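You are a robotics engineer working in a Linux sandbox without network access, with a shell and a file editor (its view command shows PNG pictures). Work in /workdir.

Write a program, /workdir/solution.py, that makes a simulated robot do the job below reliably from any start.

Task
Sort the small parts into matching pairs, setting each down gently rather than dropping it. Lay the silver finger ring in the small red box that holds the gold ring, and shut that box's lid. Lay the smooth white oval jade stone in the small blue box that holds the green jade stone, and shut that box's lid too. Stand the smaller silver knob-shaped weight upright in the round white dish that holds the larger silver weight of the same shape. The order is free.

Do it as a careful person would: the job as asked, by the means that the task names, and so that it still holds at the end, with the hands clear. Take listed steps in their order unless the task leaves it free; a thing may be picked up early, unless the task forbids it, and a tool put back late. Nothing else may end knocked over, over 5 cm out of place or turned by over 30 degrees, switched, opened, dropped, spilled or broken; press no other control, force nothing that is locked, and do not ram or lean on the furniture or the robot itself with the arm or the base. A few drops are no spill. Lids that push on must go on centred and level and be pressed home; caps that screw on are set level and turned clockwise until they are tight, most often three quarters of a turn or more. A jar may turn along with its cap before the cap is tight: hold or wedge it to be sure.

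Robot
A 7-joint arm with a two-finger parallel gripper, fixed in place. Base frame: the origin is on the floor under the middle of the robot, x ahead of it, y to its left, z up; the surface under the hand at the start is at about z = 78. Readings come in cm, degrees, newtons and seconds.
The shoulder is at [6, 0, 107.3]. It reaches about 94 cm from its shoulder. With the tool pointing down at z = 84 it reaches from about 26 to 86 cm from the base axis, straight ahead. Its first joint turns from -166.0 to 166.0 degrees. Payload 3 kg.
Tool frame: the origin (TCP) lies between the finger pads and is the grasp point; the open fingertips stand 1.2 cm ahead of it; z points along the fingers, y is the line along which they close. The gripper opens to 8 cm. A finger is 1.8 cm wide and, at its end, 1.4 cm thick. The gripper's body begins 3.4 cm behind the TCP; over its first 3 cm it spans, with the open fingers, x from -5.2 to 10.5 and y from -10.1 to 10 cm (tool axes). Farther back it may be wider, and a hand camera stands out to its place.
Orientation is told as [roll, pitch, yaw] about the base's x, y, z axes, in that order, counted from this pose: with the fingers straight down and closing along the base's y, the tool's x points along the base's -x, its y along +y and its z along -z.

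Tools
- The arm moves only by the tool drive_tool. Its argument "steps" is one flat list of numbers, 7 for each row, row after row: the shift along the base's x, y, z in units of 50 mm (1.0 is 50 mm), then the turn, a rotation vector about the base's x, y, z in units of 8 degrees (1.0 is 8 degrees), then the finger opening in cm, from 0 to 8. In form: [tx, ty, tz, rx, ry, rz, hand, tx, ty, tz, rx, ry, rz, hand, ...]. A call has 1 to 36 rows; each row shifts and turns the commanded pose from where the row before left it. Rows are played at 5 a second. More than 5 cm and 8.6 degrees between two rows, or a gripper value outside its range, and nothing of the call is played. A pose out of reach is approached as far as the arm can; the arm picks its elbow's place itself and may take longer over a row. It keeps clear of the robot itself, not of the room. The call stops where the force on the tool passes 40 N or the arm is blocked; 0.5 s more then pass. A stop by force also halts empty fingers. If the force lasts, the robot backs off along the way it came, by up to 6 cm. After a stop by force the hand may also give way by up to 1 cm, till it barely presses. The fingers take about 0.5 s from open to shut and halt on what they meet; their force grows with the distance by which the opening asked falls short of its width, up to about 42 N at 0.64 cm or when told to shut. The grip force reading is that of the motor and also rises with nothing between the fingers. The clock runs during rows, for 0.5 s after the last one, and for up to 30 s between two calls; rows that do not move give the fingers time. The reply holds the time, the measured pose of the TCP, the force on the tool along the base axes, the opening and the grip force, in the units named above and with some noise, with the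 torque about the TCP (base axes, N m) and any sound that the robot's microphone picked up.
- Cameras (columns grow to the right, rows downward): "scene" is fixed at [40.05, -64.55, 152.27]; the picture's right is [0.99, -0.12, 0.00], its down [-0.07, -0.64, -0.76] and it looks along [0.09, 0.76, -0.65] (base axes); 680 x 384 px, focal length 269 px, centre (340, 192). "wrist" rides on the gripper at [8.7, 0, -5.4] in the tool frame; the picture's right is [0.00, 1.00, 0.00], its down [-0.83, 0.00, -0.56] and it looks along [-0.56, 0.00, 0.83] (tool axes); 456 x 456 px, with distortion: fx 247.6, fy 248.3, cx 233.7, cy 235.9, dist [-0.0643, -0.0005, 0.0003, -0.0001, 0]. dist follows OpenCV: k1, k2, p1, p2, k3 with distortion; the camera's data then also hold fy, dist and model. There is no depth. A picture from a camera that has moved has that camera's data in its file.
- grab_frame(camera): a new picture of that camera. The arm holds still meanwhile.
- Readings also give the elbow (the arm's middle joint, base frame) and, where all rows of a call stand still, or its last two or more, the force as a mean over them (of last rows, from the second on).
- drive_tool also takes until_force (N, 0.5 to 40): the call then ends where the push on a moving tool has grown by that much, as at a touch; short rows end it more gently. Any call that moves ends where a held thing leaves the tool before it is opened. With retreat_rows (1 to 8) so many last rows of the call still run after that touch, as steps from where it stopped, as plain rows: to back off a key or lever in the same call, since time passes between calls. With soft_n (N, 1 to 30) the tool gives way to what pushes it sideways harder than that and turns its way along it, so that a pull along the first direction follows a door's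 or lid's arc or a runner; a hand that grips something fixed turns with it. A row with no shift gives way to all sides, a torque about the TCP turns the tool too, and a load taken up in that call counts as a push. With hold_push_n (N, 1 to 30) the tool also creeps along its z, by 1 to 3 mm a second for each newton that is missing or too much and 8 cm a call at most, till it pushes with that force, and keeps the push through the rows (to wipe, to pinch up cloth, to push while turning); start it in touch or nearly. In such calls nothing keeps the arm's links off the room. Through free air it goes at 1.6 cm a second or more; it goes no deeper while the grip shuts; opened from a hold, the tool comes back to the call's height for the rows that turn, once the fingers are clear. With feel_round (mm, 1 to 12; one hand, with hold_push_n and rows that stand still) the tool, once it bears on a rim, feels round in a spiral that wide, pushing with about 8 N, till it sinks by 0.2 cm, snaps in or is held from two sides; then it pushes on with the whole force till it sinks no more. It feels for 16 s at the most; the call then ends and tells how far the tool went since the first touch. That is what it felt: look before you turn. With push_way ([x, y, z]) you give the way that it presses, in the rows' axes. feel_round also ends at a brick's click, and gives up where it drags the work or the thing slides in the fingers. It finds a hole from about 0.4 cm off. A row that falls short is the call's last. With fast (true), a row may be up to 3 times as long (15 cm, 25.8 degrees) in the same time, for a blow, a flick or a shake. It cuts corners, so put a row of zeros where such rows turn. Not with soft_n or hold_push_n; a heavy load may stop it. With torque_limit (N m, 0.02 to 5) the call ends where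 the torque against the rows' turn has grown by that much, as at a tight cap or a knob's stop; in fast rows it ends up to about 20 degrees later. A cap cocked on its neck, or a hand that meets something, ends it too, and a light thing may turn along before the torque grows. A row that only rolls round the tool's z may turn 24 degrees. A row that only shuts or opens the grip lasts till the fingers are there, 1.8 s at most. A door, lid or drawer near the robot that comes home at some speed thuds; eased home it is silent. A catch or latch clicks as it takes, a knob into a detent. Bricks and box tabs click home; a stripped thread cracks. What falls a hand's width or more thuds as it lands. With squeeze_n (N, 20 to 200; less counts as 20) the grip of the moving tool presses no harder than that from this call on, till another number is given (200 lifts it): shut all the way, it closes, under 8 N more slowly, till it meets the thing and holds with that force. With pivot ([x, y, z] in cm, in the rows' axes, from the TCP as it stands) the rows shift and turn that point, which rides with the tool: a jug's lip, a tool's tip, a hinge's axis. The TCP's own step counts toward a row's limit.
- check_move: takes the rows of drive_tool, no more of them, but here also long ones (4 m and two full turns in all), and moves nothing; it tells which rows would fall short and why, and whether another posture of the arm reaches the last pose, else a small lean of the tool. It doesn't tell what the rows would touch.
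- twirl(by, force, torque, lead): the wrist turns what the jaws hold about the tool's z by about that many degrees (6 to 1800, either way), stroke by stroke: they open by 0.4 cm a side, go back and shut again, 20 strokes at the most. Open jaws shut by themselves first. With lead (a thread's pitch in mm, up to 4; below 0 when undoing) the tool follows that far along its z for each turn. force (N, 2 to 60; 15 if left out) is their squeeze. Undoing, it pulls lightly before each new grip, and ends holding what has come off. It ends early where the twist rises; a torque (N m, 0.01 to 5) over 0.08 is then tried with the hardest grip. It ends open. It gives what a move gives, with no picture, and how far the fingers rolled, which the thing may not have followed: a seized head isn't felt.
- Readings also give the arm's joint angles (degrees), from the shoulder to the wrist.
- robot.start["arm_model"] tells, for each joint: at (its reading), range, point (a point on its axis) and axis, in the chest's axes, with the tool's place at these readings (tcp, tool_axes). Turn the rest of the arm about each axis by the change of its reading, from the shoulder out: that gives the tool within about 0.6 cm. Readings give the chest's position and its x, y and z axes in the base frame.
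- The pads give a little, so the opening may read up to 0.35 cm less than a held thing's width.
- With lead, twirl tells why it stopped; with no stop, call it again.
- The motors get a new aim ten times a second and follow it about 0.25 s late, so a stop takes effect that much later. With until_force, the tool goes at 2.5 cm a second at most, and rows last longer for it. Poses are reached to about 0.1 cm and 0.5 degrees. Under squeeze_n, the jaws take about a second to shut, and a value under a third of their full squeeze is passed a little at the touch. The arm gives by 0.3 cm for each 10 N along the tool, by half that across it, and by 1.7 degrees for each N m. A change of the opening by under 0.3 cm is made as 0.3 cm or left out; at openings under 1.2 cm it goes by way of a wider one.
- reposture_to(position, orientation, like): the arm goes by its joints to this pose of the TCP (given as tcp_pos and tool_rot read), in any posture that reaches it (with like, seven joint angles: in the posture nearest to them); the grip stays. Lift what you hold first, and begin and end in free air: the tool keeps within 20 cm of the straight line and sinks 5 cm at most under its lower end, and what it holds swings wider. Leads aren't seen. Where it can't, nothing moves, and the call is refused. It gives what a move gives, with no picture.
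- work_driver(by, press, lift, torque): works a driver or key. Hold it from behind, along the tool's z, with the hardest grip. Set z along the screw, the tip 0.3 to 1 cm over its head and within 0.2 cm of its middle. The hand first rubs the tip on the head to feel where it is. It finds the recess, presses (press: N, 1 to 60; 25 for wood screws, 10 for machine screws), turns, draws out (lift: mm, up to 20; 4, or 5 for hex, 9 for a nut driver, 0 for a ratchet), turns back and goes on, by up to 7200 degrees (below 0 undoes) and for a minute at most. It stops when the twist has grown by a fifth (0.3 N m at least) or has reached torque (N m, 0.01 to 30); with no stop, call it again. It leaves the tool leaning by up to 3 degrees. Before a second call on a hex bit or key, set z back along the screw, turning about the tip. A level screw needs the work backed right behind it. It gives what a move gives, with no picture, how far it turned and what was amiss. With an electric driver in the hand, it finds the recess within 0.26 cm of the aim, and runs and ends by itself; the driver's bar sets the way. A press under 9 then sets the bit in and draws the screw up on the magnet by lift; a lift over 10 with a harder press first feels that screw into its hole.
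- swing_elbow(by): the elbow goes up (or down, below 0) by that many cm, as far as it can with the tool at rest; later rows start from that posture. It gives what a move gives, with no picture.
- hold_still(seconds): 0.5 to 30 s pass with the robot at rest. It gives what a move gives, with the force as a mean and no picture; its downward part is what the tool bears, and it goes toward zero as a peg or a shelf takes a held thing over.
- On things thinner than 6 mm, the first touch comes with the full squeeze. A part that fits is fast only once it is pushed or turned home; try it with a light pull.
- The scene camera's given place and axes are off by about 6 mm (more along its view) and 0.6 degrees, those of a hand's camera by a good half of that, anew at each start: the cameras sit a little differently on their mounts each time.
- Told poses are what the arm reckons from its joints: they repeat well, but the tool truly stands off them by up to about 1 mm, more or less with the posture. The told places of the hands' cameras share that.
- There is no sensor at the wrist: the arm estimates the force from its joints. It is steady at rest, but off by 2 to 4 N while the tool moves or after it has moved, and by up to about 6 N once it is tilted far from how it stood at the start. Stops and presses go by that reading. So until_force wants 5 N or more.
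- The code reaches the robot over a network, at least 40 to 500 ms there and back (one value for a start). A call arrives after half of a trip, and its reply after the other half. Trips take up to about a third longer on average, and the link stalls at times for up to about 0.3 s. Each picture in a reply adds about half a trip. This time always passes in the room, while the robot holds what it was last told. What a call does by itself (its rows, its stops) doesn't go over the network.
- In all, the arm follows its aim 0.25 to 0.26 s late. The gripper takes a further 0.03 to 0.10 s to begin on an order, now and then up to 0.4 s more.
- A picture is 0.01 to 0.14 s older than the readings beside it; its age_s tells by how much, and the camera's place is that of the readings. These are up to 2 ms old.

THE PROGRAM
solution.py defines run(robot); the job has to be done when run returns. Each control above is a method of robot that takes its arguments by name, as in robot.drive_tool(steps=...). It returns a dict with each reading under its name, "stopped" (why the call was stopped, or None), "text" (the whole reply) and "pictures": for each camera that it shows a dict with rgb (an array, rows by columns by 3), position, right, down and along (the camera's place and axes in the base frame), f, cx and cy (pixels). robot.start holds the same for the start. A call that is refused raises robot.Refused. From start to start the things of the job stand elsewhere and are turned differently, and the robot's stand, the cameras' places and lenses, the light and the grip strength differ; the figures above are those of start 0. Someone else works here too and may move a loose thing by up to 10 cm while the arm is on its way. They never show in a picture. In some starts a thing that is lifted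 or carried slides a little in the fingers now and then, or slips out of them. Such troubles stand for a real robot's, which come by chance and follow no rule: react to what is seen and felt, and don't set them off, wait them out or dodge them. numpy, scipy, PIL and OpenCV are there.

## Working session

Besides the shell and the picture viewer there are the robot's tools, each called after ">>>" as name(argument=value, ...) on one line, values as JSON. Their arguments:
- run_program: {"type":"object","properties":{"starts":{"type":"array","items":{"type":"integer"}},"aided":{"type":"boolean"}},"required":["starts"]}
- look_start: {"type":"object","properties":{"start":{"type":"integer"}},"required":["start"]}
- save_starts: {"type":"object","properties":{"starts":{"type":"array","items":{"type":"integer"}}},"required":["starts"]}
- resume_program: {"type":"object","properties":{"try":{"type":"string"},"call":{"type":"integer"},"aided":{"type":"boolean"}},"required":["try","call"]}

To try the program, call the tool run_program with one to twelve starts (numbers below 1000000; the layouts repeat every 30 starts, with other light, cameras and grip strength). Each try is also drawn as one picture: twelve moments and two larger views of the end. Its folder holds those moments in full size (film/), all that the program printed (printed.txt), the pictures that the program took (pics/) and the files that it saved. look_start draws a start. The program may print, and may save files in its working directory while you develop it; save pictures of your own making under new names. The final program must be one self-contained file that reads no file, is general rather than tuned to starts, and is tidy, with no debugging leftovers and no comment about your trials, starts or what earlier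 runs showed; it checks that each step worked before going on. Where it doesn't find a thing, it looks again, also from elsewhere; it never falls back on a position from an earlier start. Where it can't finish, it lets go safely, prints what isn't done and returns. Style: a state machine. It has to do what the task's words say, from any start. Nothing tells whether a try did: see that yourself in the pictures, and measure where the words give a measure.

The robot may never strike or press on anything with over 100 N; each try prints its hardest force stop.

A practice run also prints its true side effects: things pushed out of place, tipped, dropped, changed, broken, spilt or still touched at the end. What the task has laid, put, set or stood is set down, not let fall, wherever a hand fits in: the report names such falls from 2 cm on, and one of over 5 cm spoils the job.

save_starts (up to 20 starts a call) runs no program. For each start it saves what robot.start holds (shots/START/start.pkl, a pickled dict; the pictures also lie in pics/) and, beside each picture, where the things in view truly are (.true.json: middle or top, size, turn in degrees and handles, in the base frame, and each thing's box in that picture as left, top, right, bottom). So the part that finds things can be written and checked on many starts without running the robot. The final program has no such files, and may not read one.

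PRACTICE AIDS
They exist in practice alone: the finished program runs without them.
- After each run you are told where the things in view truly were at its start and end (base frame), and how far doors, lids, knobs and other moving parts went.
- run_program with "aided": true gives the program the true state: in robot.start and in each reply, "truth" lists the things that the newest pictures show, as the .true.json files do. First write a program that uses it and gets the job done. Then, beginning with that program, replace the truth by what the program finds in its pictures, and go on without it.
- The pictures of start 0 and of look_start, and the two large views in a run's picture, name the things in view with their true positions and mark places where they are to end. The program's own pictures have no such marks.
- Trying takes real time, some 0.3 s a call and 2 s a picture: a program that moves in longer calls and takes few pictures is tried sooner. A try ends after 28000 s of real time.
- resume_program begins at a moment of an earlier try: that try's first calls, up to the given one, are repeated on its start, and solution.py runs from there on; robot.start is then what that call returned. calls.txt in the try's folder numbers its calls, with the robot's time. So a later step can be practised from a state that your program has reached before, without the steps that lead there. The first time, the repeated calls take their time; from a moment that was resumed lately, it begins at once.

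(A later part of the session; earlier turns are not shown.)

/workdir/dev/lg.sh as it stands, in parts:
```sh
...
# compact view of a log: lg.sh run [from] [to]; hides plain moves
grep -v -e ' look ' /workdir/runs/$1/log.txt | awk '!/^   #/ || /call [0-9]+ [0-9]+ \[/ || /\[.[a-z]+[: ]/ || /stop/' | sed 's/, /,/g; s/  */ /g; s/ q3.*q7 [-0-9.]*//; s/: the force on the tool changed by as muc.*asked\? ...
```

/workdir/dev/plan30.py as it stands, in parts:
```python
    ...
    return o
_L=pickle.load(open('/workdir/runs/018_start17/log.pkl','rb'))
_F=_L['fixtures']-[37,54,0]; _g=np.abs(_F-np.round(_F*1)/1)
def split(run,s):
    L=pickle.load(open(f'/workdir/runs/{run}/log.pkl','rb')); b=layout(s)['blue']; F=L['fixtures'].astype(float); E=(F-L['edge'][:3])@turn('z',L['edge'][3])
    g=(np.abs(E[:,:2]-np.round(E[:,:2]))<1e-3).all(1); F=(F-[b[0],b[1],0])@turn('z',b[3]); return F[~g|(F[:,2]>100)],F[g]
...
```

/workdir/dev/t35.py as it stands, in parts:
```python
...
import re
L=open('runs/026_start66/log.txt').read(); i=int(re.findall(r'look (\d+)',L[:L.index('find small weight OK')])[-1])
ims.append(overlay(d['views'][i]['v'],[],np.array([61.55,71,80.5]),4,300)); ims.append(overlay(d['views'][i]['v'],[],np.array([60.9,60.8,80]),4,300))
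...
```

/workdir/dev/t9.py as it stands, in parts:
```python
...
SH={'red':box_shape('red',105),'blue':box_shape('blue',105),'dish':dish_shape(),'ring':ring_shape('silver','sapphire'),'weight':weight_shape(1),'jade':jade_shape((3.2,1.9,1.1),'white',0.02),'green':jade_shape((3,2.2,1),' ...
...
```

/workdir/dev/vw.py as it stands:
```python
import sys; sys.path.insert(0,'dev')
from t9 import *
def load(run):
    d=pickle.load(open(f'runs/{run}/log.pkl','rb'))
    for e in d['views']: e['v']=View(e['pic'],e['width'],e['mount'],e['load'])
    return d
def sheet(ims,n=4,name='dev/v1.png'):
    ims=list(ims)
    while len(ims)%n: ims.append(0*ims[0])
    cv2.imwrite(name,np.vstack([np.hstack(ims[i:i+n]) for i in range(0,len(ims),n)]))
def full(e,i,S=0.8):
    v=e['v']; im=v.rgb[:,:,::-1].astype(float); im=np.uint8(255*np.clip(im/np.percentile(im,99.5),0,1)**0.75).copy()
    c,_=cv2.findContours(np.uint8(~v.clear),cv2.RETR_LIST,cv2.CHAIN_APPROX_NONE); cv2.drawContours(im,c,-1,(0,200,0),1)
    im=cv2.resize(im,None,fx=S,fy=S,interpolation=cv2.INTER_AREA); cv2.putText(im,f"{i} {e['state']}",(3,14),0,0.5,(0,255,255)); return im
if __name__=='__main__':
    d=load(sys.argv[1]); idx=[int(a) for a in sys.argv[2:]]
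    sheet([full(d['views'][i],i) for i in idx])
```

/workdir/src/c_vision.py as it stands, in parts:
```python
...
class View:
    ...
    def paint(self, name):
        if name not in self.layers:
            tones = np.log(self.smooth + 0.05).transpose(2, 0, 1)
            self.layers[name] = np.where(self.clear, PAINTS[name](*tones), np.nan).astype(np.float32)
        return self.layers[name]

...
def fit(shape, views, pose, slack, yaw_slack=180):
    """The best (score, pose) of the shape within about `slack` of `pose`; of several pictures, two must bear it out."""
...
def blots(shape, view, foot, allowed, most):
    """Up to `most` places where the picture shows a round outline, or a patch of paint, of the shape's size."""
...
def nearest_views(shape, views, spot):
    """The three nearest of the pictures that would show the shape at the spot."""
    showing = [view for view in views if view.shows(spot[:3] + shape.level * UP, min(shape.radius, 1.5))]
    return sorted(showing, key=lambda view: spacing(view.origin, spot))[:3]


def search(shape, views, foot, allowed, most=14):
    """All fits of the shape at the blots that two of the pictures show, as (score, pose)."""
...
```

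>>> run_program(starts=[90,51,94,96,98,101], aided=true)

```text
start 90: the program ran to its end; ended at 425 s after 196 calls; force stops 0; side effects: none; picture: runs/028_start90/film.png
truly, at the start (base frame, cm): ring middle [35.4, 52.1, 78.4], turned -166.0 degrees; stone box middle [20.8, 65.8, 79.3], turned 60.0 degrees; red box lid middle [16.2, 68.5, 84.5], turned to 105.0 degrees (shut 0.0, open 105.0); jade stone middle [30.4, 81.3, 78.9], turned 148.0 degrees; stone box middle [47.0, 59.0, 79.3], turned 0.0 degrees; blue box lid middle [47.0, 64.3, 84.5], turned to 105.0 degrees (shut 0.0, open 105.0); test weight middle [57.8, 61.2, 79.6], turned -152.0 degrees; gel dish top [65.0, 59.0, 78.4], turned 0.0 degrees; jade stone middle [46.0, 59.0, 78.9], turned 0.0 degrees; ring middle [20.4, 64.7, 78.8], turned 60.0 degrees; amethyst stone middle [36.5, 75.9, 79.1], turned 7.0 degrees; ruby stone middle [41.4, 75.6, 79.0], turned 54.0 degrees; test ticket middle [22.0, 78.5, 78.0], turned 3.0 degrees; sorting tray middle [39.0, 78.5, 78.6], turned 0.0 degrees; microscope lamp switch middle [-2.8, 64.4, 81.5], turned to -12.0 degrees (shut -12.0, open 12.0); test weight middle [63.5, 59.0, 80.4], turned 0.0 degrees
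truly, at the end (base frame, cm): stone box middle [20.8, 65.8, 79.3], turned 60.0 degrees; red box lid middle [21.2, 65.6, 81.4], turned to -0.0 degrees (shut 0.0, open 105.0); stone box middle [47.1, 59.1, 79.3], turned 0.0 degrees; blue box lid middle [47.1, 58.6, 81.4], turned to -0.0 degrees (shut 0.0, open 105.0); test weight middle [65.4, 60.2, 80.0], turned -102.0 degrees; gel dish top [65.0, 59.2, 78.4], turned 2.0 degrees; turquoise stone middle [48.0, 76.2, 78.8], turned 101.0 degrees; ruby stone middle [41.4, 75.7, 79.0], turned 54.0 degrees; reference mirror middle [55.0, 75.0, 79.0], turned 0.0 degrees; amethyst stone middle [36.5, 76.0, 79.1], turned 7.0 degrees; test weight middle [63.5, 59.1, 80.4], turned 1.0 degrees; sorting tray middle [39.0, 78.6, 78.6], turned 0.0 degrees; quartz stone middle [42.4, 80.8, 79.0], turned -118.0 degrees; sapphire stone middle [47.5, 81.4, 78.9], turned -71.0 degrees; diamond tester power button middle [63.0, 75.5, 80.1], slid to -0.0 (shut 0.0, open 0.2); desiccant dish middle [65.0, 59.2, 80.0], turned 2.0 degrees
truly, parts that move: red box lid turns from 0 (shut) to 105 (open) degrees: 105 at the start, -0 to 105 on the way, -0 at the end; blue box lid turns from 0 (shut) to 105 (open) degrees: 105 at the start, -0 to 105 on the way, -0 at the end; microscope lamp switch turns from -12 (shut) to 12 (open) degrees: -12 at the start, -12 to -12 on the way, -12 at the end; focus knob turns from -90 (shut) to 180 (open) degrees: -0.8 at the start, -0.8 to -0.8 on the way, -0.8 at the end; microscope head slides from -6 (shut) to 12 (open) mm: -0 at the start, -0 to -0 on the way, -0 at the end; cabinet plus button slides from 0 (shut) to 2 (open) mm: -0 at the start, -0 to -0 on the way, -0 at the end; cabinet minus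 button slides from 0 (shut) to 2 (open) mm: -0 at the start, -0 to -0 on the way, -0 at the end; cabinet drying button slides from 0 (shut) to 2 (open) mm: -0 at the start, -0 to -0 on the way, -0 at the end

start 51: the program ran to its end; ended at 499 s after 222 calls; force stops 0; side effects: none; picture: runs/028_start51/film.png
truly, at the start (base frame, cm): ring middle [48.9, 48.2, 78.4], turned 145.0 degrees; stone box middle [11.4, 59.3, 79.3], turned 63.0 degrees; red box lid middle [6.7, 61.7, 84.5], turned to 105.0 degrees (shut 0.0, open 105.0); jade stone middle [30.4, 81.3, 78.9], turned 148.0 degrees; stone box middle [47.0, 59.0, 79.3], turned 0.0 degrees; blue box lid middle [47.0, 64.3, 84.5], turned to 105.0 degrees (shut 0.0, open 105.0); test weight middle [73.7, 57.9, 79.6], turned 46.0 degrees; gel dish top [65.0, 59.0, 78.4], turned 0.0 degrees; jade stone middle [46.0, 59.0, 78.9], turned 0.0 degrees; ring middle [11.0, 58.1, 78.8], turned 63.0 degrees
truly, at the end (base frame, cm): stone box middle [11.4, 59.4, 79.3], turned 63.0 degrees; red box lid middle [11.8, 59.2, 81.4], turned to -0.0 degrees (shut 0.0, open 105.0); stone box middle [47.1, 59.2, 79.3], turned 0.0 degrees; blue box lid middle [47.1, 58.7, 81.4], turned to -0.0 degrees (shut 0.0, open 105.0); test weight middle [65.6, 57.4, 80.0], turned 120.0 degrees; gel dish top [65.0, 59.0, 78.4], turned 0.0 degrees; test weight middle [63.5, 59.0, 80.4], turned 0.0 degrees; desiccant dish middle [65.0, 59.0, 80.0], turned 0.0 degrees; diamond tester power button middle [63.0, 75.5, 80.1], slid to -0.0 (shut 0.0, open 0.2); reference mirror middle [55.0, 75.0, 79.0], turned 0.0 degrees; diamond tester middle [68.1, 75.5, 79.0], turned 0.0 degrees; turquoise stone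 middle [48.0, 76.2, 78.8], turned 101.0 degrees; loupe middle [63.1, 82.3, 78.8], turned 12.0 degrees; ruby stone middle [41.4, 75.7, 79.0], turned 54.0 degrees; sapphire stone middle [47.5, 81.4, 78.9], turned -71.0 degrees; rubber stamp middle [82.5, 76.0, 81.9], turned -17.0 degrees
truly, parts that move: red box lid turns from 0 (shut) to 105 (open) degrees: 105 at the start, -0 to 105 on the way, -0 at the end; blue box lid turns from 0 (shut) to 105 (open) degrees: 105 at the start, -0 to 105 on the way, -0 at the end; microscope lamp switch turns from -12 (shut) to 12 (open) degrees: -12 at the start, -12 to -12 on the way, -12 at the end; focus knob turns from -90 (shut) to 180 (open) degrees: -0.8 at the start, -0.8 to -0.8 on the way, -0.8 at the end; microscope head slides from -6 (shut) to 12 (open) mm: -0 at the start, -0 to -0 on the way, -0 at the end; cabinet plus button slides from 0 (shut) to 2 (open) mm: -0 at the start, -0 to -0 on the way, -0 at the end; cabinet minus button slides from 0 (shut) to 2 (open) mm: -0 at the start, -0 to -0 on the way, -0 at the end; cabinet drying button slides from 0 (shut) to 2 (open) mm: -0 at the start, -0 to -0 on the way, -0 at the end

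start 94: the program ran to its end; ended at 443 s after 182 calls; force stops 0; side effects: none; picture: runs/028_start94/film.png
truly, at the start (base frame, cm): ring middle [49.3, 53.3, 78.4], turned -63.0 degrees; stone box middle [8.6, 50.8, 79.3], turned -27.0 degrees; red box lid middle [11.1, 55.5, 84.5], turned to 105.0 degrees (shut 0.0, open 105.0); jade stone middle [25.4, 81.3, 78.9], turned 148.0 degrees; stone box middle [42.0, 59.0, 79.3], turned 0.0 degrees; blue box lid middle [42.0, 64.3, 84.5], turned to 105.0 degrees (shut 0.0, open 105.0); test weight middle [33.2, 67.5, 79.6], turned 154.0 degrees; gel dish top [60.0, 59.0, 78.4], turned 0.0 degrees; ring middle [7.4, 51.2, 78.8], turned -27.0 degrees; focus knob middle [-14.8, 68.5, 97.7], turned to -0.8 degrees (shut -90.0, open 180.0); zoom knob middle [-9.9, 70.9, 111.9], turned to 0.0 degrees (shut 0.0, open 180.0); microscope lamp switch middle [-7.8, 64.4, 81.5], turned to -12.0 degrees (shut -12.0, open 12.0); microscope head middle [-16.1, 75.2, 112.2], slid to -0.0 (shut -0.6, open 1.2); gem microscope middle [-13.7, 80.5, 91.1], turned 0.0 degrees
truly, at the end (base frame, cm): red box lid middle [8.4, 50.4, 81.4], turned to -0.0 degrees (shut 0.0, open 105.0); blue box lid middle [42.1, 58.6, 81.4], turned to -0.0 degrees (shut 0.0, open 105.0); test weight middle [61.4, 59.0, 80.0], turned 174.0 degrees; gel dish top [60.0, 59.0, 78.4], turned 0.0 degrees; turquoise stone middle [43.0, 76.2, 78.8], turned 101.0 degrees; ruby stone middle [36.4, 75.7, 79.0], turned 54.0 degrees; reference mirror middle [50.0, 75.0, 79.0], turned 0.0 degrees; amethyst stone middle [31.5, 76.0, 79.1], turned 7.0 degrees; test weight middle [58.5, 59.0, 80.4], turned 0.0 degrees; sorting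 tray middle [34.0, 78.6, 78.6], turned 0.0 degrees; quartz stone middle [37.4, 80.8, 79.0], turned -118.0 degrees; sapphire stone middle [42.5, 81.4, 78.9], turned -71.0 degrees; diamond tester power button middle [58.0, 75.5, 80.1], slid to -0.0 (shut 0.0, open 0.2); desiccant dish middle [60.0, 59.0, 80.0], turned 0.0 degrees; citrine stone middle [30.7, 80.8, 79.0], turned -165.0 degrees; diamond tester middle [63.1, 75.5, 79.0], turned 0.0 degrees
truly, parts that move: red box lid turns from 0 (shut) to 105 (open) degrees: 105 at the start, -0 to 105 on the way, -0 at the end; blue box lid turns from 0 (shut) to 105 (open) degrees: 105 at the start, -0 to 105 on the way, -0 at the end; focus knob turns from -90 (shut) to 180 (open) degrees: -0.8 at the start, -0.8 to -0.8 on the way, -0.8 at the end; zoom knob turns from 0 (shut) to 180 (open) degrees: 0 at the start, 0 to 0 on the way, 0 at the end; microscope lamp switch turns from -12 (shut) to 12 (open) degrees: -12 at the start, -12 to -12 on the way, -12 at the end; microscope head slides from -6 (shut) to 12 (open) mm: -0 at the start, -0 to -0 on the way, -0 at the end; cabinet plus button slides from 0 (shut) to 2 (open) mm: -0 at the start, -0 to -0 on the way, -0 at the end; cabinet minus button slides from 0 (shut) to 2 (open) mm: -0 at the start, -0 to -0 on the way, -0 at the end

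start 96: the program ran to its end; ended at 449 s after 219 calls; force stops 0; side effects: none; picture: runs/028_start96/film.png
truly, at the start (base frame, cm): ring middle [23.4, 43.2, 78.4], turned 33.0 degrees; stone box middle [22.2, 50.9, 79.3], turned -69.0 degrees; red box lid middle [27.1, 52.8, 84.5], turned to 105.0 degrees (shut 0.0, open 105.0); jade stone middle [30.4, 71.3, 78.9], turned 148.0 degrees; stone box middle [47.0, 49.0, 79.3], turned 0.0 degrees; blue box lid middle [47.0, 54.3, 84.5], turned to 105.0 degrees (shut 0.0, open 105.0); test weight middle [60.9, 60.8, 79.6], turned -73.0 degrees; gel dish top [65.0, 49.0, 78.4], turned 0.0 degrees; zoom knob middle [-4.9, 60.9, 111.9], turned to 0.0 degrees (shut 0.0, open 180.0); focus knob middle [-9.8, 58.5, 97.7], turned to -0.8 degrees (shut -90.0, open 180.0); ring middle [21.6, 51.9, 78.8], turned -69.0 degrees; microscope lamp switch middle [-2.8, 54.4, 81.5], turned to -12.0 degrees (shut -12.0, open 12.0); microscope head middle [-11.1, 65.2, 112.2], slid to -0.0 (shut -0.6, open 1.2); gem microscope middle [-8.7, 70.5, 91.1], turned 0.0 degrees; test ticket middle [22.0, 68.5, 78.0], turned 3.0 degrees; amethyst stone middle [36.5, 65.9, 79.1], turned 7.0 degrees
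truly, at the end (base frame, cm): stone box middle [22.2, 50.9, 79.3], turned -68.0 degrees; red box lid middle [21.8, 50.7, 81.4], turned to -0.0 degrees (shut 0.0, open 105.0); stone box middle [47.0, 49.1, 79.3], turned 0.0 degrees; blue box lid middle [47.0, 48.6, 81.4], turned to -0.0 degrees (shut 0.0, open 105.0); test weight middle [66.2, 49.3, 80.0], turned -111.0 degrees; gel dish top [65.0, 49.0, 78.4], turned 0.0 degrees; turquoise stone middle [47.9, 66.2, 78.8], turned 101.0 degrees; ruby stone middle [41.3, 65.7, 79.0], turned 54.0 degrees; reference mirror middle [55.0, 65.0, 79.0], turned 0.0 degrees; amethyst stone middle [36.4, 66.0, 79.1], turned 7.0 degrees; test weight middle [63.5, 49.0, 80.4], turned 0.0 degrees; sorting tray middle [38.9, 68.6, 78.6], turned 0.0 degrees; quartz stone middle [42.3, 70.8, 79.0], turned -118.0 degrees; sapphire stone middle [47.4, 71.3, 78.9], turned -71.0 degrees; diamond tester power button middle [63.1, 65.6, 80.1], slid to -0.0 (shut 0.0, open 0.2); desiccant dish middle [65.0, 49.0, 80.0], turned 0.0 degrees
truly, parts that move: red box lid turns from 0 (shut) to 105 (open) degrees: 105 at the start, -0 to 105 on the way, -0 at the end; blue box lid turns from 0 (shut) to 105 (open) degrees: 105 at the start, -0 to 105 on the way, -0 at the end; zoom knob turns from 0 (shut) to 180 (open) degrees: 0 at the start, 0 to 0 on the way, 0 at the end; focus knob turns from -90 (shut) to 180 (open) degrees: -0.8 at the start, -0.8 to -0.8 on the way, -0.8 at the end; microscope lamp switch turns from -12 (shut) to 12 (open) degrees: -12 at the start, -12 to -12 on the way, -12 at the end; microscope head slides from -6 (shut) to 12 (open) mm: -0 at the start, -0 to -0 on the way, -0 at the end; cabinet plus button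 slides from 0 (shut) to 2 (open) mm: -0 at the start, -0 to -0 on the way, -0 at the end; cabinet minus button slides from 0 (shut) to 2 (open) mm: -0 at the start, -0 to -0 on the way, -0 at the end
pick: the fingers met something beside the small weight

start 98: the program ran to its end; ended at 372 s after 190 calls; force stops 0; side effects: none; picture: runs/028_start98/film.png
truly, at the start (base frame, cm): stone box middle [12.8, 48.9, 79.3], turned 124.0 degrees; red box lid middle [8.4, 45.9, 84.5], turned to 105.0 degrees (shut 0.0, open 105.0); jade stone middle [25.4, 81.3, 78.9], turned 148.0 degrees; stone box middle [42.0, 59.0, 79.3], turned 0.0 degrees; blue box lid middle [42.0, 64.3, 84.5], turned to 105.0 degrees (shut 0.0, open 105.0); test weight middle [34.8, 59.4, 79.6], turned -72.0 degrees; gel dish top [60.0, 59.0, 78.4], turned 0.0 degrees
truly, at the end (base frame, cm): blue box lid middle [42.0, 58.6, 81.4], turned to -0.0 degrees (shut 0.0, open 105.0); test weight middle [61.3, 58.6, 80.0], turned -127.0 degrees; gel dish top [60.0, 59.0, 78.4], turned 0.0 degrees; turquoise stone middle [43.0, 76.2, 78.8], turned 101.0 degrees; ruby stone middle [36.4, 75.6, 79.0], turned 54.0 degrees; reference mirror middle [50.0, 75.0, 79.0], turned 0.0 degrees; amethyst stone middle [31.5, 76.0, 79.1], turned 7.0 degrees; test weight middle [58.5, 59.0, 80.4], turned 0.0 degrees; sorting tray middle [34.0, 78.5, 78.6], turned 0.0 degrees; quartz stone middle [37.4, 80.7, 79.0], turned -118.0 degrees; sapphire stone middle [42.5, 81.3, 78.9], turned -71.0 degrees; diamond tester power button middle [58.0, 75.5, 80.1], slid to -0.0 (shut 0.0, open 0.2); desiccant dish middle [60.0, 59.0, 80.0], turned 0.0 degrees; citrine stone middle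 [30.7, 80.8, 79.0], turned -165.0 degrees; diamond tester middle [63.1, 75.5, 79.0], turned 0.0 degrees; loupe middle [58.1, 82.3, 78.8], turned 12.0 degrees
truly, parts that move: red box lid turns from 0 (shut) to 105 (open) degrees: 105 at the start, -0 to 105 on the way, -0 at the end; blue box lid turns from 0 (shut) to 105 (open) degrees: 105 at the start, -0 to 105 on the way, -0 at the end; zoom knob turns from 0 (shut) to 180 (open) degrees: 0 at the start, 0 to 0 on the way, 0 at the end; focus knob turns from -90 (shut) to 180 (open) degrees: -0.8 at the start, -0.8 to -0.8 on the way, -0.8 at the end; microscope lamp switch turns from -12 (shut) to 12 (open) degrees: -12 at the start, -12 to -12 on the way, -12 at the end; microscope head slides from -6 (shut) to 12 (open) mm: -0 at the start, -0 to -0 on the way, -0 at the end; cabinet plus button slides from 0 (shut) to 2 (open) mm: -0 at the start, -0 to -0 on the way, -0 at the end; cabinet minus button slides from 0 (shut) to 2 (open) mm: -0 at the start, -0 to -0 on the way, -0 at the end

start 101: the program ran to its end; ended at 406 s after 202 calls; force stops 0; side effects: none; picture: runs/028_start101/film.png
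truly, at the start (base frame, cm): ring middle [26.2, 42.1, 78.4], turned -134.0 degrees; stone box middle [32.6, 60.4, 79.3], turned 66.0 degrees; red box lid middle [27.7, 62.5, 84.5], turned to 105.0 degrees (shut 0.0, open 105.0); jade stone middle [25.4, 76.3, 78.9], turned 148.0 degrees; stone box middle [42.0, 54.0, 79.3], turned 0.0 degrees; blue box lid middle [42.0, 59.3, 84.5], turned to 105.0 degrees (shut 0.0, open 105.0); test weight middle [68.9, 46.1, 79.6], turned -152.0 degrees; gel dish top [60.0, 54.0, 78.4], turned 0.0 degrees; zoom knob middle [-9.9, 65.9, 111.9], turned to 0.0 degrees (shut 0.0, open 180.0); focus knob middle [-14.8, 63.5, 97.7], turned to -0.8 degrees (shut -90.0, open 180.0); microscope lamp switch middle [-7.8, 59.4, 81.5], turned to -12.0 degrees (shut -12.0, open 12.0); ring middle [32.3, 59.2, 78.8], turned 66.0 degrees; microscope head middle [-16.1, 70.2, 112.2], slid to -0.0 (shut -0.6, open 1.2); jade stone middle [41.0, 54.0, 78.9], turned 0.0 degrees; test ticket middle [17.0, 73.5, 78.0], turned 3.0 degrees; amethyst stone middle [31.5, 70.9, 79.1], turned 7.0 degrees
truly, at the end (base frame, cm): red box lid middle [33.1, 60.2, 81.4], turned to -0.0 degrees (shut 0.0, open 105.0); stone box middle [42.0, 54.1, 79.3], turned 0.0 degrees; blue box lid middle [42.0, 53.6, 81.4], turned to -0.0 degrees (shut 0.0, open 105.0); test weight middle [61.4, 54.3, 80.0], turned -180.0 degrees; gel dish top [60.0, 54.0, 78.4], turned 0.0 degrees; amethyst stone middle [31.5, 70.9, 79.1], turned 7.0 degrees; ruby stone middle [36.4, 70.6, 79.0], turned 54.0 degrees; citrine stone middle [30.7, 75.8, 79.0], turned -165.0 degrees; sorting tray middle [34.0, 73.5, 78.6], turned 0.0 degrees; quartz stone middle [37.4, 75.7, 79.0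], turned -118.0 degrees; test ticket middle [17.0, 73.5, 78.0], turned 3.0 degrees; turquoise stone middle [43.0, 71.2, 78.8], turned 101.0 degrees; sapphire stone middle [42.5, 76.3, 78.9], turned -71.0 degrees; reference mirror middle [50.0, 70.0, 79.0], turned 0.0 degrees; crumpled tissue middle [41.7, 84.1, 78.8]; tare button middle [42.5, 91.5, 82.4], slid to -0.0 (shut 0.0, open 0.2)
truly, parts that move: red box lid turns from 0 (shut) to 105 (open) degrees: 105 at the start, -0 to 105 on the way, -0 at the end; blue box lid turns from 0 (shut) to 105 (open) degrees: 105 at the start, -0 to 105 on the way, -0 at the end; zoom knob turns from 0 (shut) to 180 (open) degrees: 0 at the start, 0 to 0 on the way, 0 at the end; focus knob turns from -90 (shut) to 180 (open) degrees: -0.8 at the start, -0.8 to -0.8 on the way, -0.8 at the end; microscope lamp switch turns from -12 (shut) to 12 (open) degrees: -12 at the start, -12 to -12 on the way, -12 at the end; microscope head slides from -6 (shut) to 12 (open) mm: -0 at the start, -0 to -0 on the way, -0 at the end; cabinet plus button slides from 0 (shut) to 2 (open) mm: -0 at the start, -0 to -0 on the way, -0 at the end; cabinet minus button slides from 0 (shut) to 2 (open) mm: -0 at the start, -0 to -0 on the way, -0 at the end
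pick: there is no room for the hand at the white jade
```

```bash
cd /workdir && cat > dev/sum.py <<'E'
"""sum.py RUNPREFIX: states, setbacks, weakest finds, true end places"""
import sys,glob,re,pickle; sys.path.insert(0,'dev')
import numpy as np
for r in sorted(glob.glob(f'runs/{sys.argv[1]}*')):
    L=open(r+'/log.txt').read().split('\n'); out=[]
    for l in L:
        if l.startswith('== ') and l.split()[1] not in('choose','recover'): w=l.split(); out.append(w[1][:4]+(':'+w[3][0] if w[1] in('pick','seek') else ''))
        if l.startswith('!!'): out.append('['+l[11:90]+']')
        if 'still' in l and 'False' in l: out.append('(moved?)')
    d=pickle.load(open(r+'/log.pkl','rb')); T=d['views'][-1]['truth']; s=''
    for a,b in(('jade','blue'),('ring','red'),('weight','dish')):
        if a in T and b in T: s+=f" {a}:{np.hypot(*(T[a]-T[b])[:2]):.1f}/z{T[a][2]:.1f}"
    no=[re.sub(r' tilt.*','',l[7:]).replace(' NO','') for l in L if l.startswith('  find') and ' NO' in l]
    print(r[5:],' '.join(out),'|',s,'| NO:',', '.join(no[:8]),len(no))
E
python dev/sum.py 028
```

```text
028_start101 surv pick:w (moved?) plac veri pick:j [pick there is no room for the hand at the white jade] pick:j plac veri shut pick:r plac veri shut fini |  jade:1.1/z78.2 ring:1.6/z78.3 weight:1.4/z78.4 | NO: small weight 0.01 1
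028_start51 surv pick:r plac veri shut pick:j squa pick:j plac veri shut pick:w plac veri fini |  jade:1.0/z78.2 ring:1.7/z78.4 weight:1.7/z78.4 | NO:  0
028_start90 surv pick:r plac veri shut pick:w plac veri pick:j squa pick:j plac veri shut fini |  jade:2.0/z78.0 ring:1.9/z78.3 weight:1.1/z78.4 | NO: small weight 0.18 1
028_start94 surv pick:r plac veri shut pick:w plac veri pick:j plac veri shut fini |  jade:1.0/z78.3 ring:1.7/z78.4 weight:1.4/z78.4 | NO:  0
028_start96 surv pick:r plac veri shut pick:w [pick the fingers met something beside the small weight] pick:w plac veri pick:j squa pick:j plac veri shut fini |  jade:1.0/z78.2 ring:1.4/z78.2 weight:1.2/z78.4 | NO: green jade 0.0, blue box 0.04 2
028_start98 surv pick:r plac veri shut pick:w plac veri pick:j plac veri shut fini |  jade:0.9/z78.2 ring:1.9/z78.3 weight:1.4/z78.4 | NO:  0
```

```bash
cd /workdir && show(){ awk -v a="$2" -v n="$3" '$0~a{c++} c>=1{print; if(++k>=n) exit}' runs/$1/log.txt | grep -v ' look ' | sed 's/, /,/g; s/  */ /g; s/ q3.*q7 [-0-9.]*//; s/: the force on the tool changed by as muc.*//; s/ tilt 0//;s/next - //' | cut -c1-140; }; show 028_start101 "== pick white jade" 16;  echo; show 028_start96 "== pick small weight" 26; echo; grep -n -B6 -A6 "blue box NO" runs/028_start96/log.txt | cut -c1-130; echo;  show 028_start90 "== place small weight" 26
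```

```text
== pick white jade cpu 80
 plan 22.86 [25.54,76.02,79.87,-56.88,-15.0] 2.7
 #99 t218 call 6 [51.73,59.59,93.02] [0.0,5.0,-39.2] F [-0.1,-0.2,-0.7] w 8.0 0.0 
 #100 t220 call 6 [38.68,67.82,92.97] [0.3,9.8,-47.9] F [-0.5,-0.4,0.3] w 8.0 0.1 
 #101 t222 call 6 [25.47,75.99,92.96] [0.2,15.0,-56.6] F [0.8,0.5,1.5] w 8.0 0.0 
 find white jade OK 0.96 [25.28,76.47,78.4,-27.19] err [-0.12,0.17,0.0,4.81]
 find tray OK 0.74 [34.05,73.53,78.0,0.0] next 0.37 err [0.05,0.03,0.0,0.0]
 plan inf None 0.0
!! SETBACK pick there is no room for the hand at the white jade
== recover white jade cpu 82
 #103 t224 call 1 [25.49,75.99,92.97] [0.2,15.0,-56.6] F [1.0,0.5,1.4] w 8.0 0.0 
 #104 t225 call 1 [25.5,75.98,93.07] [0.2,15.0,-56.6] F [1.4,0.9,1.5] w 8.0 0.1 
 #105 t227 call 5 [30.23,73.64,92.98] [0.3,0.1,-30.1] F [-0.9,0.1,-0.7] w 8.0 0.1 
 #107 t228 call 1 [30.22,73.64,92.98] [0.3,0.2,-30.1] F [-0.8,-0.2,-1.1] w 8.0 0.1 

== pick small weight cpu 79
 plan 3.7 [60.79,60.78,80.57,0.0,10.0] 3.6
 #104 t228 call 6 [44.29,56.5,92.95] [0.1,-4.9,7.5] F [-1.8,-1.1,0.3] w 7.97 0.0 
 #105 t229 call 6 [60.8,60.76,92.96] [0.2,-10.0,0.1] F [-1.3,-1.7,-0.6] w 7.97 0.1 
 find small weight OK 0.38 [60.91,60.81,78.0,0.0] err [0.01,0.01,0.0,0.0]
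 plan 3.73 [60.79,60.81,80.57,0.0,10.0] 3.6
 #107 t233 call 1 [60.74,60.84,92.96] [0.2,-10.1,0.2] F [-0.3,-0.7,-0.6] w 7.97 0.0 
 #108 t235 call 2 [60.74,60.84,93.01] [0.2,-10.1,0.2] F [-0.1,-1.1,-0.2] w 3.62 0.1 
 #109 t239 call 15 8 [60.73,60.84,85.52] [0.2,-10.0,-0.3] F [-0.5,-0.3,1.8] w 3.62 0.2 
 still small weight True 0.37 [0.02,-0.06]
 #111 t243 call 17 6 [60.74,60.86,81.19] [0.5,-10.2,-0.3] F [0.5,-0.4,1.9] w 3.62 0.0 stopped in row 17
!! SETBACK pick the fingers met something beside the small weight
== recover small weight cpu 83
 #112 t244 call 3 [60.76,60.87,83.24] [-0.2,-10.1,-0.2] F [-1.0,-1.1,-0.7] w 3.62 0.0 
 #113 t246 call 5 [60.77,60.83,92.94] [-0.3,-10.0,-0.2] F [1.1,-0.9,0.5] w 3.62 0.1 
 #114 t247 call 1 [60.77,60.85,92.98] [-0.2,-10.1,-0.2] F [0.9,-0.9,1.0] w 3.62 0.0 
 #115 t248 call 2 [60.76,60.84,93.05] [-0.2,-10.1,-0.2] F [1.5,-0.6,0.2] w 7.94 0.1 
 #116 t250 call 2 [55.3,60.8,92.95] [-0.2,-10.1,-0.2] F [-0.2,-1.2,0.8] w 7.94 0.1 
 #117 t252 call 9 [55.3,60.8,92.93] [-0.2,-6.5,60.2] F [-0.5,-0.4,-0.4] w 7.94 0.1 
 #118 t256 call 9 [55.2,60.83,93.07] [-0.5,-3.7,120.1] F [0.5,-2.0,-0.9] w 7.94 0.1 
 #119 t258 call 9 [55.21,60.82,92.95] [-0.2,0.1,-179.5] F [-0.6,-1.3,0.0] w 7.94 0.0 
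 #120 t259 call 1 [55.19,60.82,93.02] [-0.2,0.1,179.8] F [1.3,-1.5,-0.4] w 7.94 0.1 
 #122 t262 call 9 [57.19,59.4,92.96] [-0.1,-0.1,120.0] F [-1.9,-0.7,-0.4] w 7.94 0.0 

260-   #177 t381 call 13  [34.81, 58.29, 93.0] [0.1, -25.0, 179.6] F [-0.2, 0.1, -1.5] w 1.76 17.0 q3 42.6 q7 -115.2  
261-   #178 t382 call 0  [34.73, 58.32, 92.99] [0.1, -25.0, 179.5] F [-0.5, 0.3, -0.3] w 1.76 16.6 q3 25.9 q7 -122.6  
262-   #179 t385 call 13  [34.72, 58.31, 93.01] [0.2, -24.9, -94.9] F [1.2, -1.9, 0.1] w 1.76 17.1 q3 31.5 q7 -186.3  
263-   #180 t387 call 6  [46.15, 58.87, 93.0] [0.3, -25.1, -94.6] F [0.9, -1.9, -0.1] w 1.76 17.5 q3 25.9 q7 -199.8  
264-   #181 look 44
265-  inhand [-0.07, 0.04, 0.13] tilt 0
266:  find blue box NO 0.04 tilt 105 [46.55, 56.75, 78.0, -174.38] next - err [-0.45, 7.75, 0.0, -174.38]
267-   #182 t390 call 6  [43.48, 52.66, 93.01] [-0.2, -0.1, -120.1] F [0.7, -0.1, -1.5] w 1.76 17.7 q3 31.3 q7 -173.5  
268-   #183 t391 call 0  [43.41, 52.79, 93.03] [0.4, -0.1, -120.0] F [0.3, -1.5, -0.7] w 1.76 16.2 q3 18.2 q7 -178.3  
269-   #184 look 45
270-  inhand [-0.03, -0.04, 0.05] tilt 25
271-   #185 t394 call 10  [44.68, 56.02, 92.98] [-0.1, -0.1, 172.7] F [-1.2, -0.7, 0.4] w 1.76 16.5 q3 6.8 q7 -114.8  
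272-   #186 t396 call 10  [45.83, 59.32, 92.99] [0.2, 0.2, 104.9] F [-0.9, -1.3, -0.6] w 1.76 17.1 q3 -3.1 q7 -49.9  

== place small weight cpu 72
 plan 10.15 [65.61,59.76,81.21,202.5,-15.0] 0.0
 #117 t269 call 7 [65.64,59.82,92.95] [0.0,14.8,-157.4] F [1.6,-0.6,-0.4] w 1.71 18.4 
 inhand [0.12,-0.02,-0.01] tilt 5
 find white dish OK 0.78 [65.03,59.09,78.0,0.0] err [0.03,0.09,0.0,0.0]
 find large weight OK 0.19 [63.46,59.07,78.4,0.0] err [-0.04,0.07,0.0,0.0]
 plan 9.86 [65.48,60.0,81.21,210.0,-15.0] 0.0
 #119 t271 call 2 [65.47,60.01,93.03] [0.1,14.9,-150.0] F [1.8,1.3,-0.1] w 1.71 18.5 
 #120 t275 call 14 8 [65.41,60.07,86.18] [0.1,15.0,-150.0] F [0.6,1.4,1.3] w 1.71 18.5 
 inhand [0.08,-0.0,-0.01] tilt 5
 still white dish True 0.43 [0.03,0.03]
 #122 t281 call 23 6 [65.47,60.09,80.98] [0.1,14.9,-150.0] F [0.3,-0.7,0.5] w 1.71 18.6 stopped in row 23
 #123 t282 call 2 [65.44,59.98,80.94] [0.1,14.9,-150.0] F [3.8,-0.8,2.2] w 2.41 0.0 
 #124 t283 call 3 [65.44,60.01,82.88] [0.1,14.8,-150.0] F [2.3,0.1,0.5] w 2.41 0.1 
 #125 t285 call 6 [65.49,60.0,92.98] [0.1,14.8,-150.0] F [3.8,0.1,-1.6] w 2.41 0.0 
== verify small weight cpu 73
 #126 t286 call 1 [65.48,60.03,93.04] [0.1,14.9,-150.0] F [3.1,-0.1,-1.4] w 2.41 0.1 
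 #127 t288 call 2 [65.46,60.06,93.02] [-0.2,15.2,-150.1] F [1.3,-0.8,0.3] w 7.98 0.0 
 #128 t290 call 3 [60.08,56.21,93.03] [0.0,0.4,-150.1] F [2.0,0.7,0.0] w 7.98 0.0 
 #129 t291 call 0 [60.0,56.37,93.05] [-0.3,0.2,-149.7] F [-0.1,0.6,0.3] w 7.98 0.1 
 find white dish OK 1.0 [64.94,59.24,78.0,0.0] err [-0.06,0.04,0.0,0.0]
 find large weight OK 0.3 [63.45,59.19,78.4,0.0] err [-0.05,0.09,0.0,0.0]
 find small weight OK 0.22 [65.39,60.23,78.4,0.0] next 0.08 err [-0.01,0.03,0.0,0.0]
```

```bash
cd /workdir && grep -n -e "find blue" -e "find green" -e "find red" -e "^==" -e " plan " runs/028_start96/log.txt | sed 's/, /,/g; s/  */ /g' | cut -c1-130 | head -40; grep -n "call 17 6" runs/028_start96/log.txt | cut -c1-120
```

```text
1:== survey cpu 0
27: find blue box OK 0.24 tilt 105 [46.27,57.64,78.0,-169.69] next 0.13 err [-0.73,8.64,0.0,-169.69]
28: find red box OK 0.52 tilt 105 [22.08,50.84,78.0,-70.31] next 0.04 err [-0.12,-0.06,0.0,-1.31]
42: find green jade NO 0.0 tilt 0 [44.69,55.9,78.4,-150.0] next - err [-1.31,6.9,0.0,30.0]
75:== choose cpu 56
76:== pick silver ring cpu 65
77: plan 10.19 [23.34,43.17,79.42,106.81,10.0] 4.0
82: plan 10.2 [23.3,43.24,79.42,105.88,10.0] 4.0
94:== place silver ring cpu 68
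95: plan 7.49 [20.66,50.37,80.79,19.69,10.0] 0.0
101: find red box OK 0.7 tilt 105 [22.22,50.84,78.0,-68.44] next - err [0.02,-0.06,0.0,0.56]
103: plan 7.11 [20.88,50.19,80.82,21.56,5.0] 0.0
113:== verify silver ring cpu 69
117: find red box OK 1.02 tilt 105 [22.17,50.81,78.0,-68.44] next - err [-0.03,-0.09,0.0,-0.44]
120:== choose silver ring cpu 69
121:== shut silver ring cpu 73
122: plan 0.02 [30.11,53.95,87.9,21.56,0.0] 0.0
125: find red box OK 0.85 tilt 105 [22.17,50.81,78.0,-68.44] next - err [-0.03,-0.09,0.0,-0.44]
126: plan 0.0 [30.11,53.95,87.9,21.56,0.0] 0.0
142: find red box OK 1.05 tilt 0 [22.14,50.87,78.0,-68.44] next 0.22 err [-0.06,-0.03,0.0,-0.44]
143:== choose silver ring cpu 75
144:== pick small weight cpu 79
145: plan 3.7 [60.79,60.78,80.57,0.0,10.0] 3.6
150: plan 3.73 [60.79,60.81,80.57,0.0,10.0] 3.6
158:== recover small weight cpu 83
174:== choose small weight cpu 87
175:== pick small weight cpu 91
176: plan 3.88 [60.82,60.7,80.57,60.0,10.0] 3.6
180: plan 3.88 [60.82,60.73,80.57,60.0,10.0] 3.6
190:== place small weight cpu 95
191: plan 1.68 [66.17,49.33,81.17,22.5,10.0] 0.0
197: plan 1.56 [66.06,49.25,81.17,22.5,10.0] 0.0
207:== verify small weight cpu 96
215:== choose small weight cpu 97
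216:== pick white jade cpu 99
217: plan 39.08 [30.48,71.15,79.87,123.13,-15.0] 2.7
224: plan 34.23 [30.56,71.42,79.95,100.31,25.0] 3.1
233:== square_up white jade cpu 104
236:== pick white jade cpu 104
237: plan 22.61 [30.44,71.39,79.95,90.34,25.0] 2.7
156:   #111 t243 call 17 6 [60.74, 60.86, 81.19] [0.5, -10.2, -0.3] F [0.5, -0.4, 1.9] w 3.62 0.0 q3 -14.0 q7 49.1 stopp
186:   #131 t288 call 17 6 [60.78, 60.78, 80.64] [-0.3, -10.0, 60.2] F [-1.2, -1.1, 1.6] w 3.62 0.0 q3 2.1 q7 -13.0  
```

```bash
cd /workdir && python - <<'E'
import sys; sys.path.insert(0,'dev')
from vw import *
d=load('028_start96')
idx=[i for i,e in enumerate(d['views']) if e['state']=='survey']; print(idx,[np.round(d['views'][i]['pose'][:2]).tolist() for i in idx])
sheet([full(d['views'][i],i) for i in idx[6:14]])
E
```

```text
[0, 1, 2, 3, 4, 5, 6, 7, 8, 9, 10, 11, 12, 13, 14, 15, 16, 17, 18, 19, 20, 21, 22] [[35.0, 17.0], [20.0, 30.0], [0.0, 32.0], [-9.0, 36.0], [2.0, 35.0], [13.0, 35.0], [24.0, 35.0], [35.0, 36.0], [46.0, 35.0], [57.0, 35.0], [68.0, 35.0], [69.0, 43.0], [60.0, 49.0], [50.0, 59.0], [41.0, 59.0], [31.0, 58.0], [22.0, 58.0], [36.0, 73.0], [29.0, 73.0], [19.0, 47.0], [23.0, 42.0], [58.0, 56.0], [60.0, 58.0]]
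```

View /workdir/dev/v1.png

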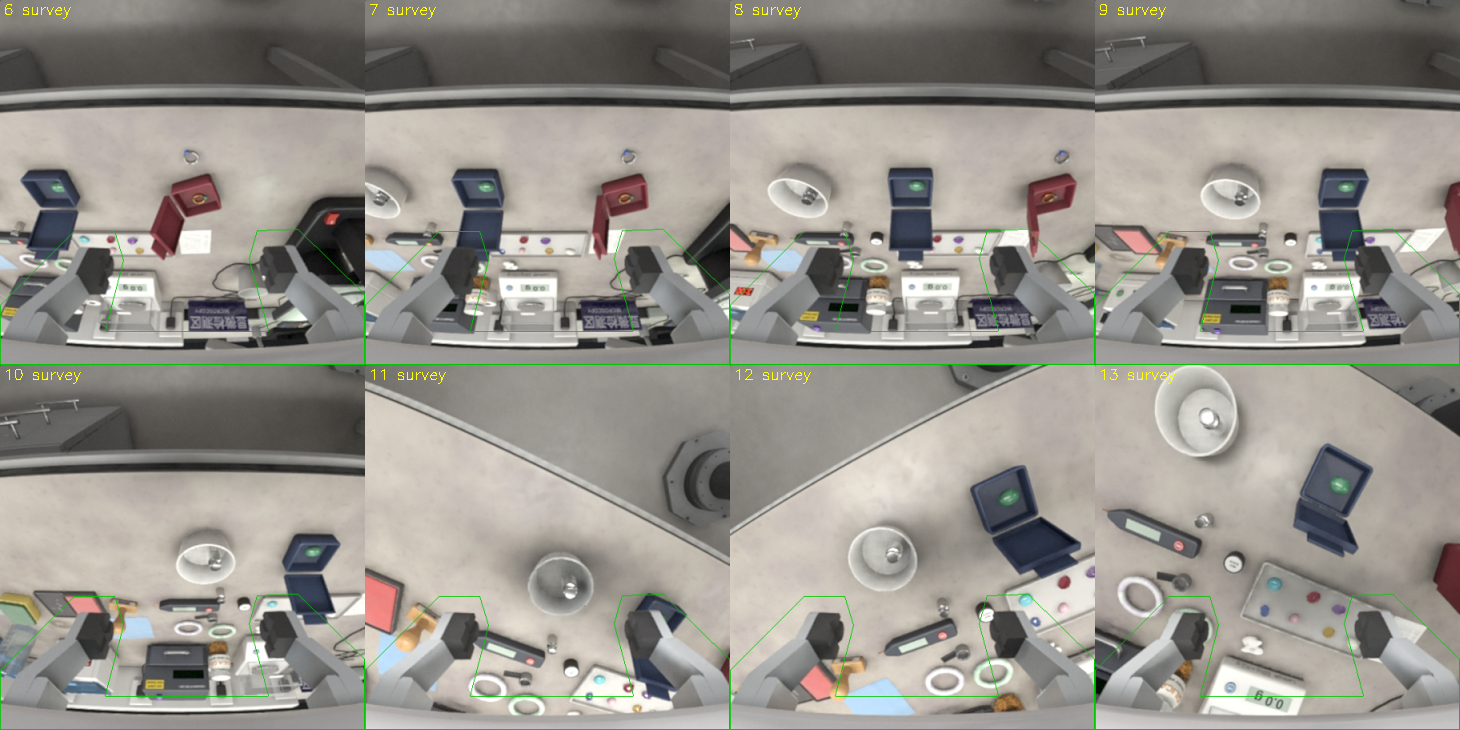

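```bash
cd /workdir && python - <<'E'
import sys; sys.path.insert(0,'dev')
from vw import *
d=load('028_start96'); V=[e['v'] for e in d['views'][3:11]]; sh=SH['blue']; tp=d['views'][20]['truth']['blue']
for v in V: print(np.round(v.origin[:2]),[np.round(b[:2],1).tolist() for b in blots(sh,v,78,lambda s:s[:,1]>35,14)])
for s,p in search(sh,V,78,lambda s:s[:,1]>35): print(round(s,2),p.round(1))
nv=nearest_views(sh,V,tp); print(fit(sh,nv,tp,1,15))
sheet([cv2.cvtColor(np.uint8(255*np.nan_to_num(v.paint('blue'))),cv2.COLOR_GRAY2BGR)[::2,::2] for v in V[4:8]])
E
```

```text
[-9. 26.] []
[ 2. 26.] []
[13. 26.] []
[24. 26.] [[51.5, 58.9]]
[35. 26.] [[48.5, 57.8]]
[46. 26.] [[47.2, 60.6]]
[57. 26.] [[45.4, 60.5]]
[68. 26.] [[40.0, 60.5]]
0.08 [ 47.1  57.6  78.  179.1]
0.12 [ 47.8  57.6  78.  168.8]
0.23 [  46.2   57.7   78.  -169.7]
0.02 [ 42.4  64.7  78.  156.6]
(np.float64(0.48865240443802027), array([46.917  , 48.94625, 78.     ,  0.     ]))
```

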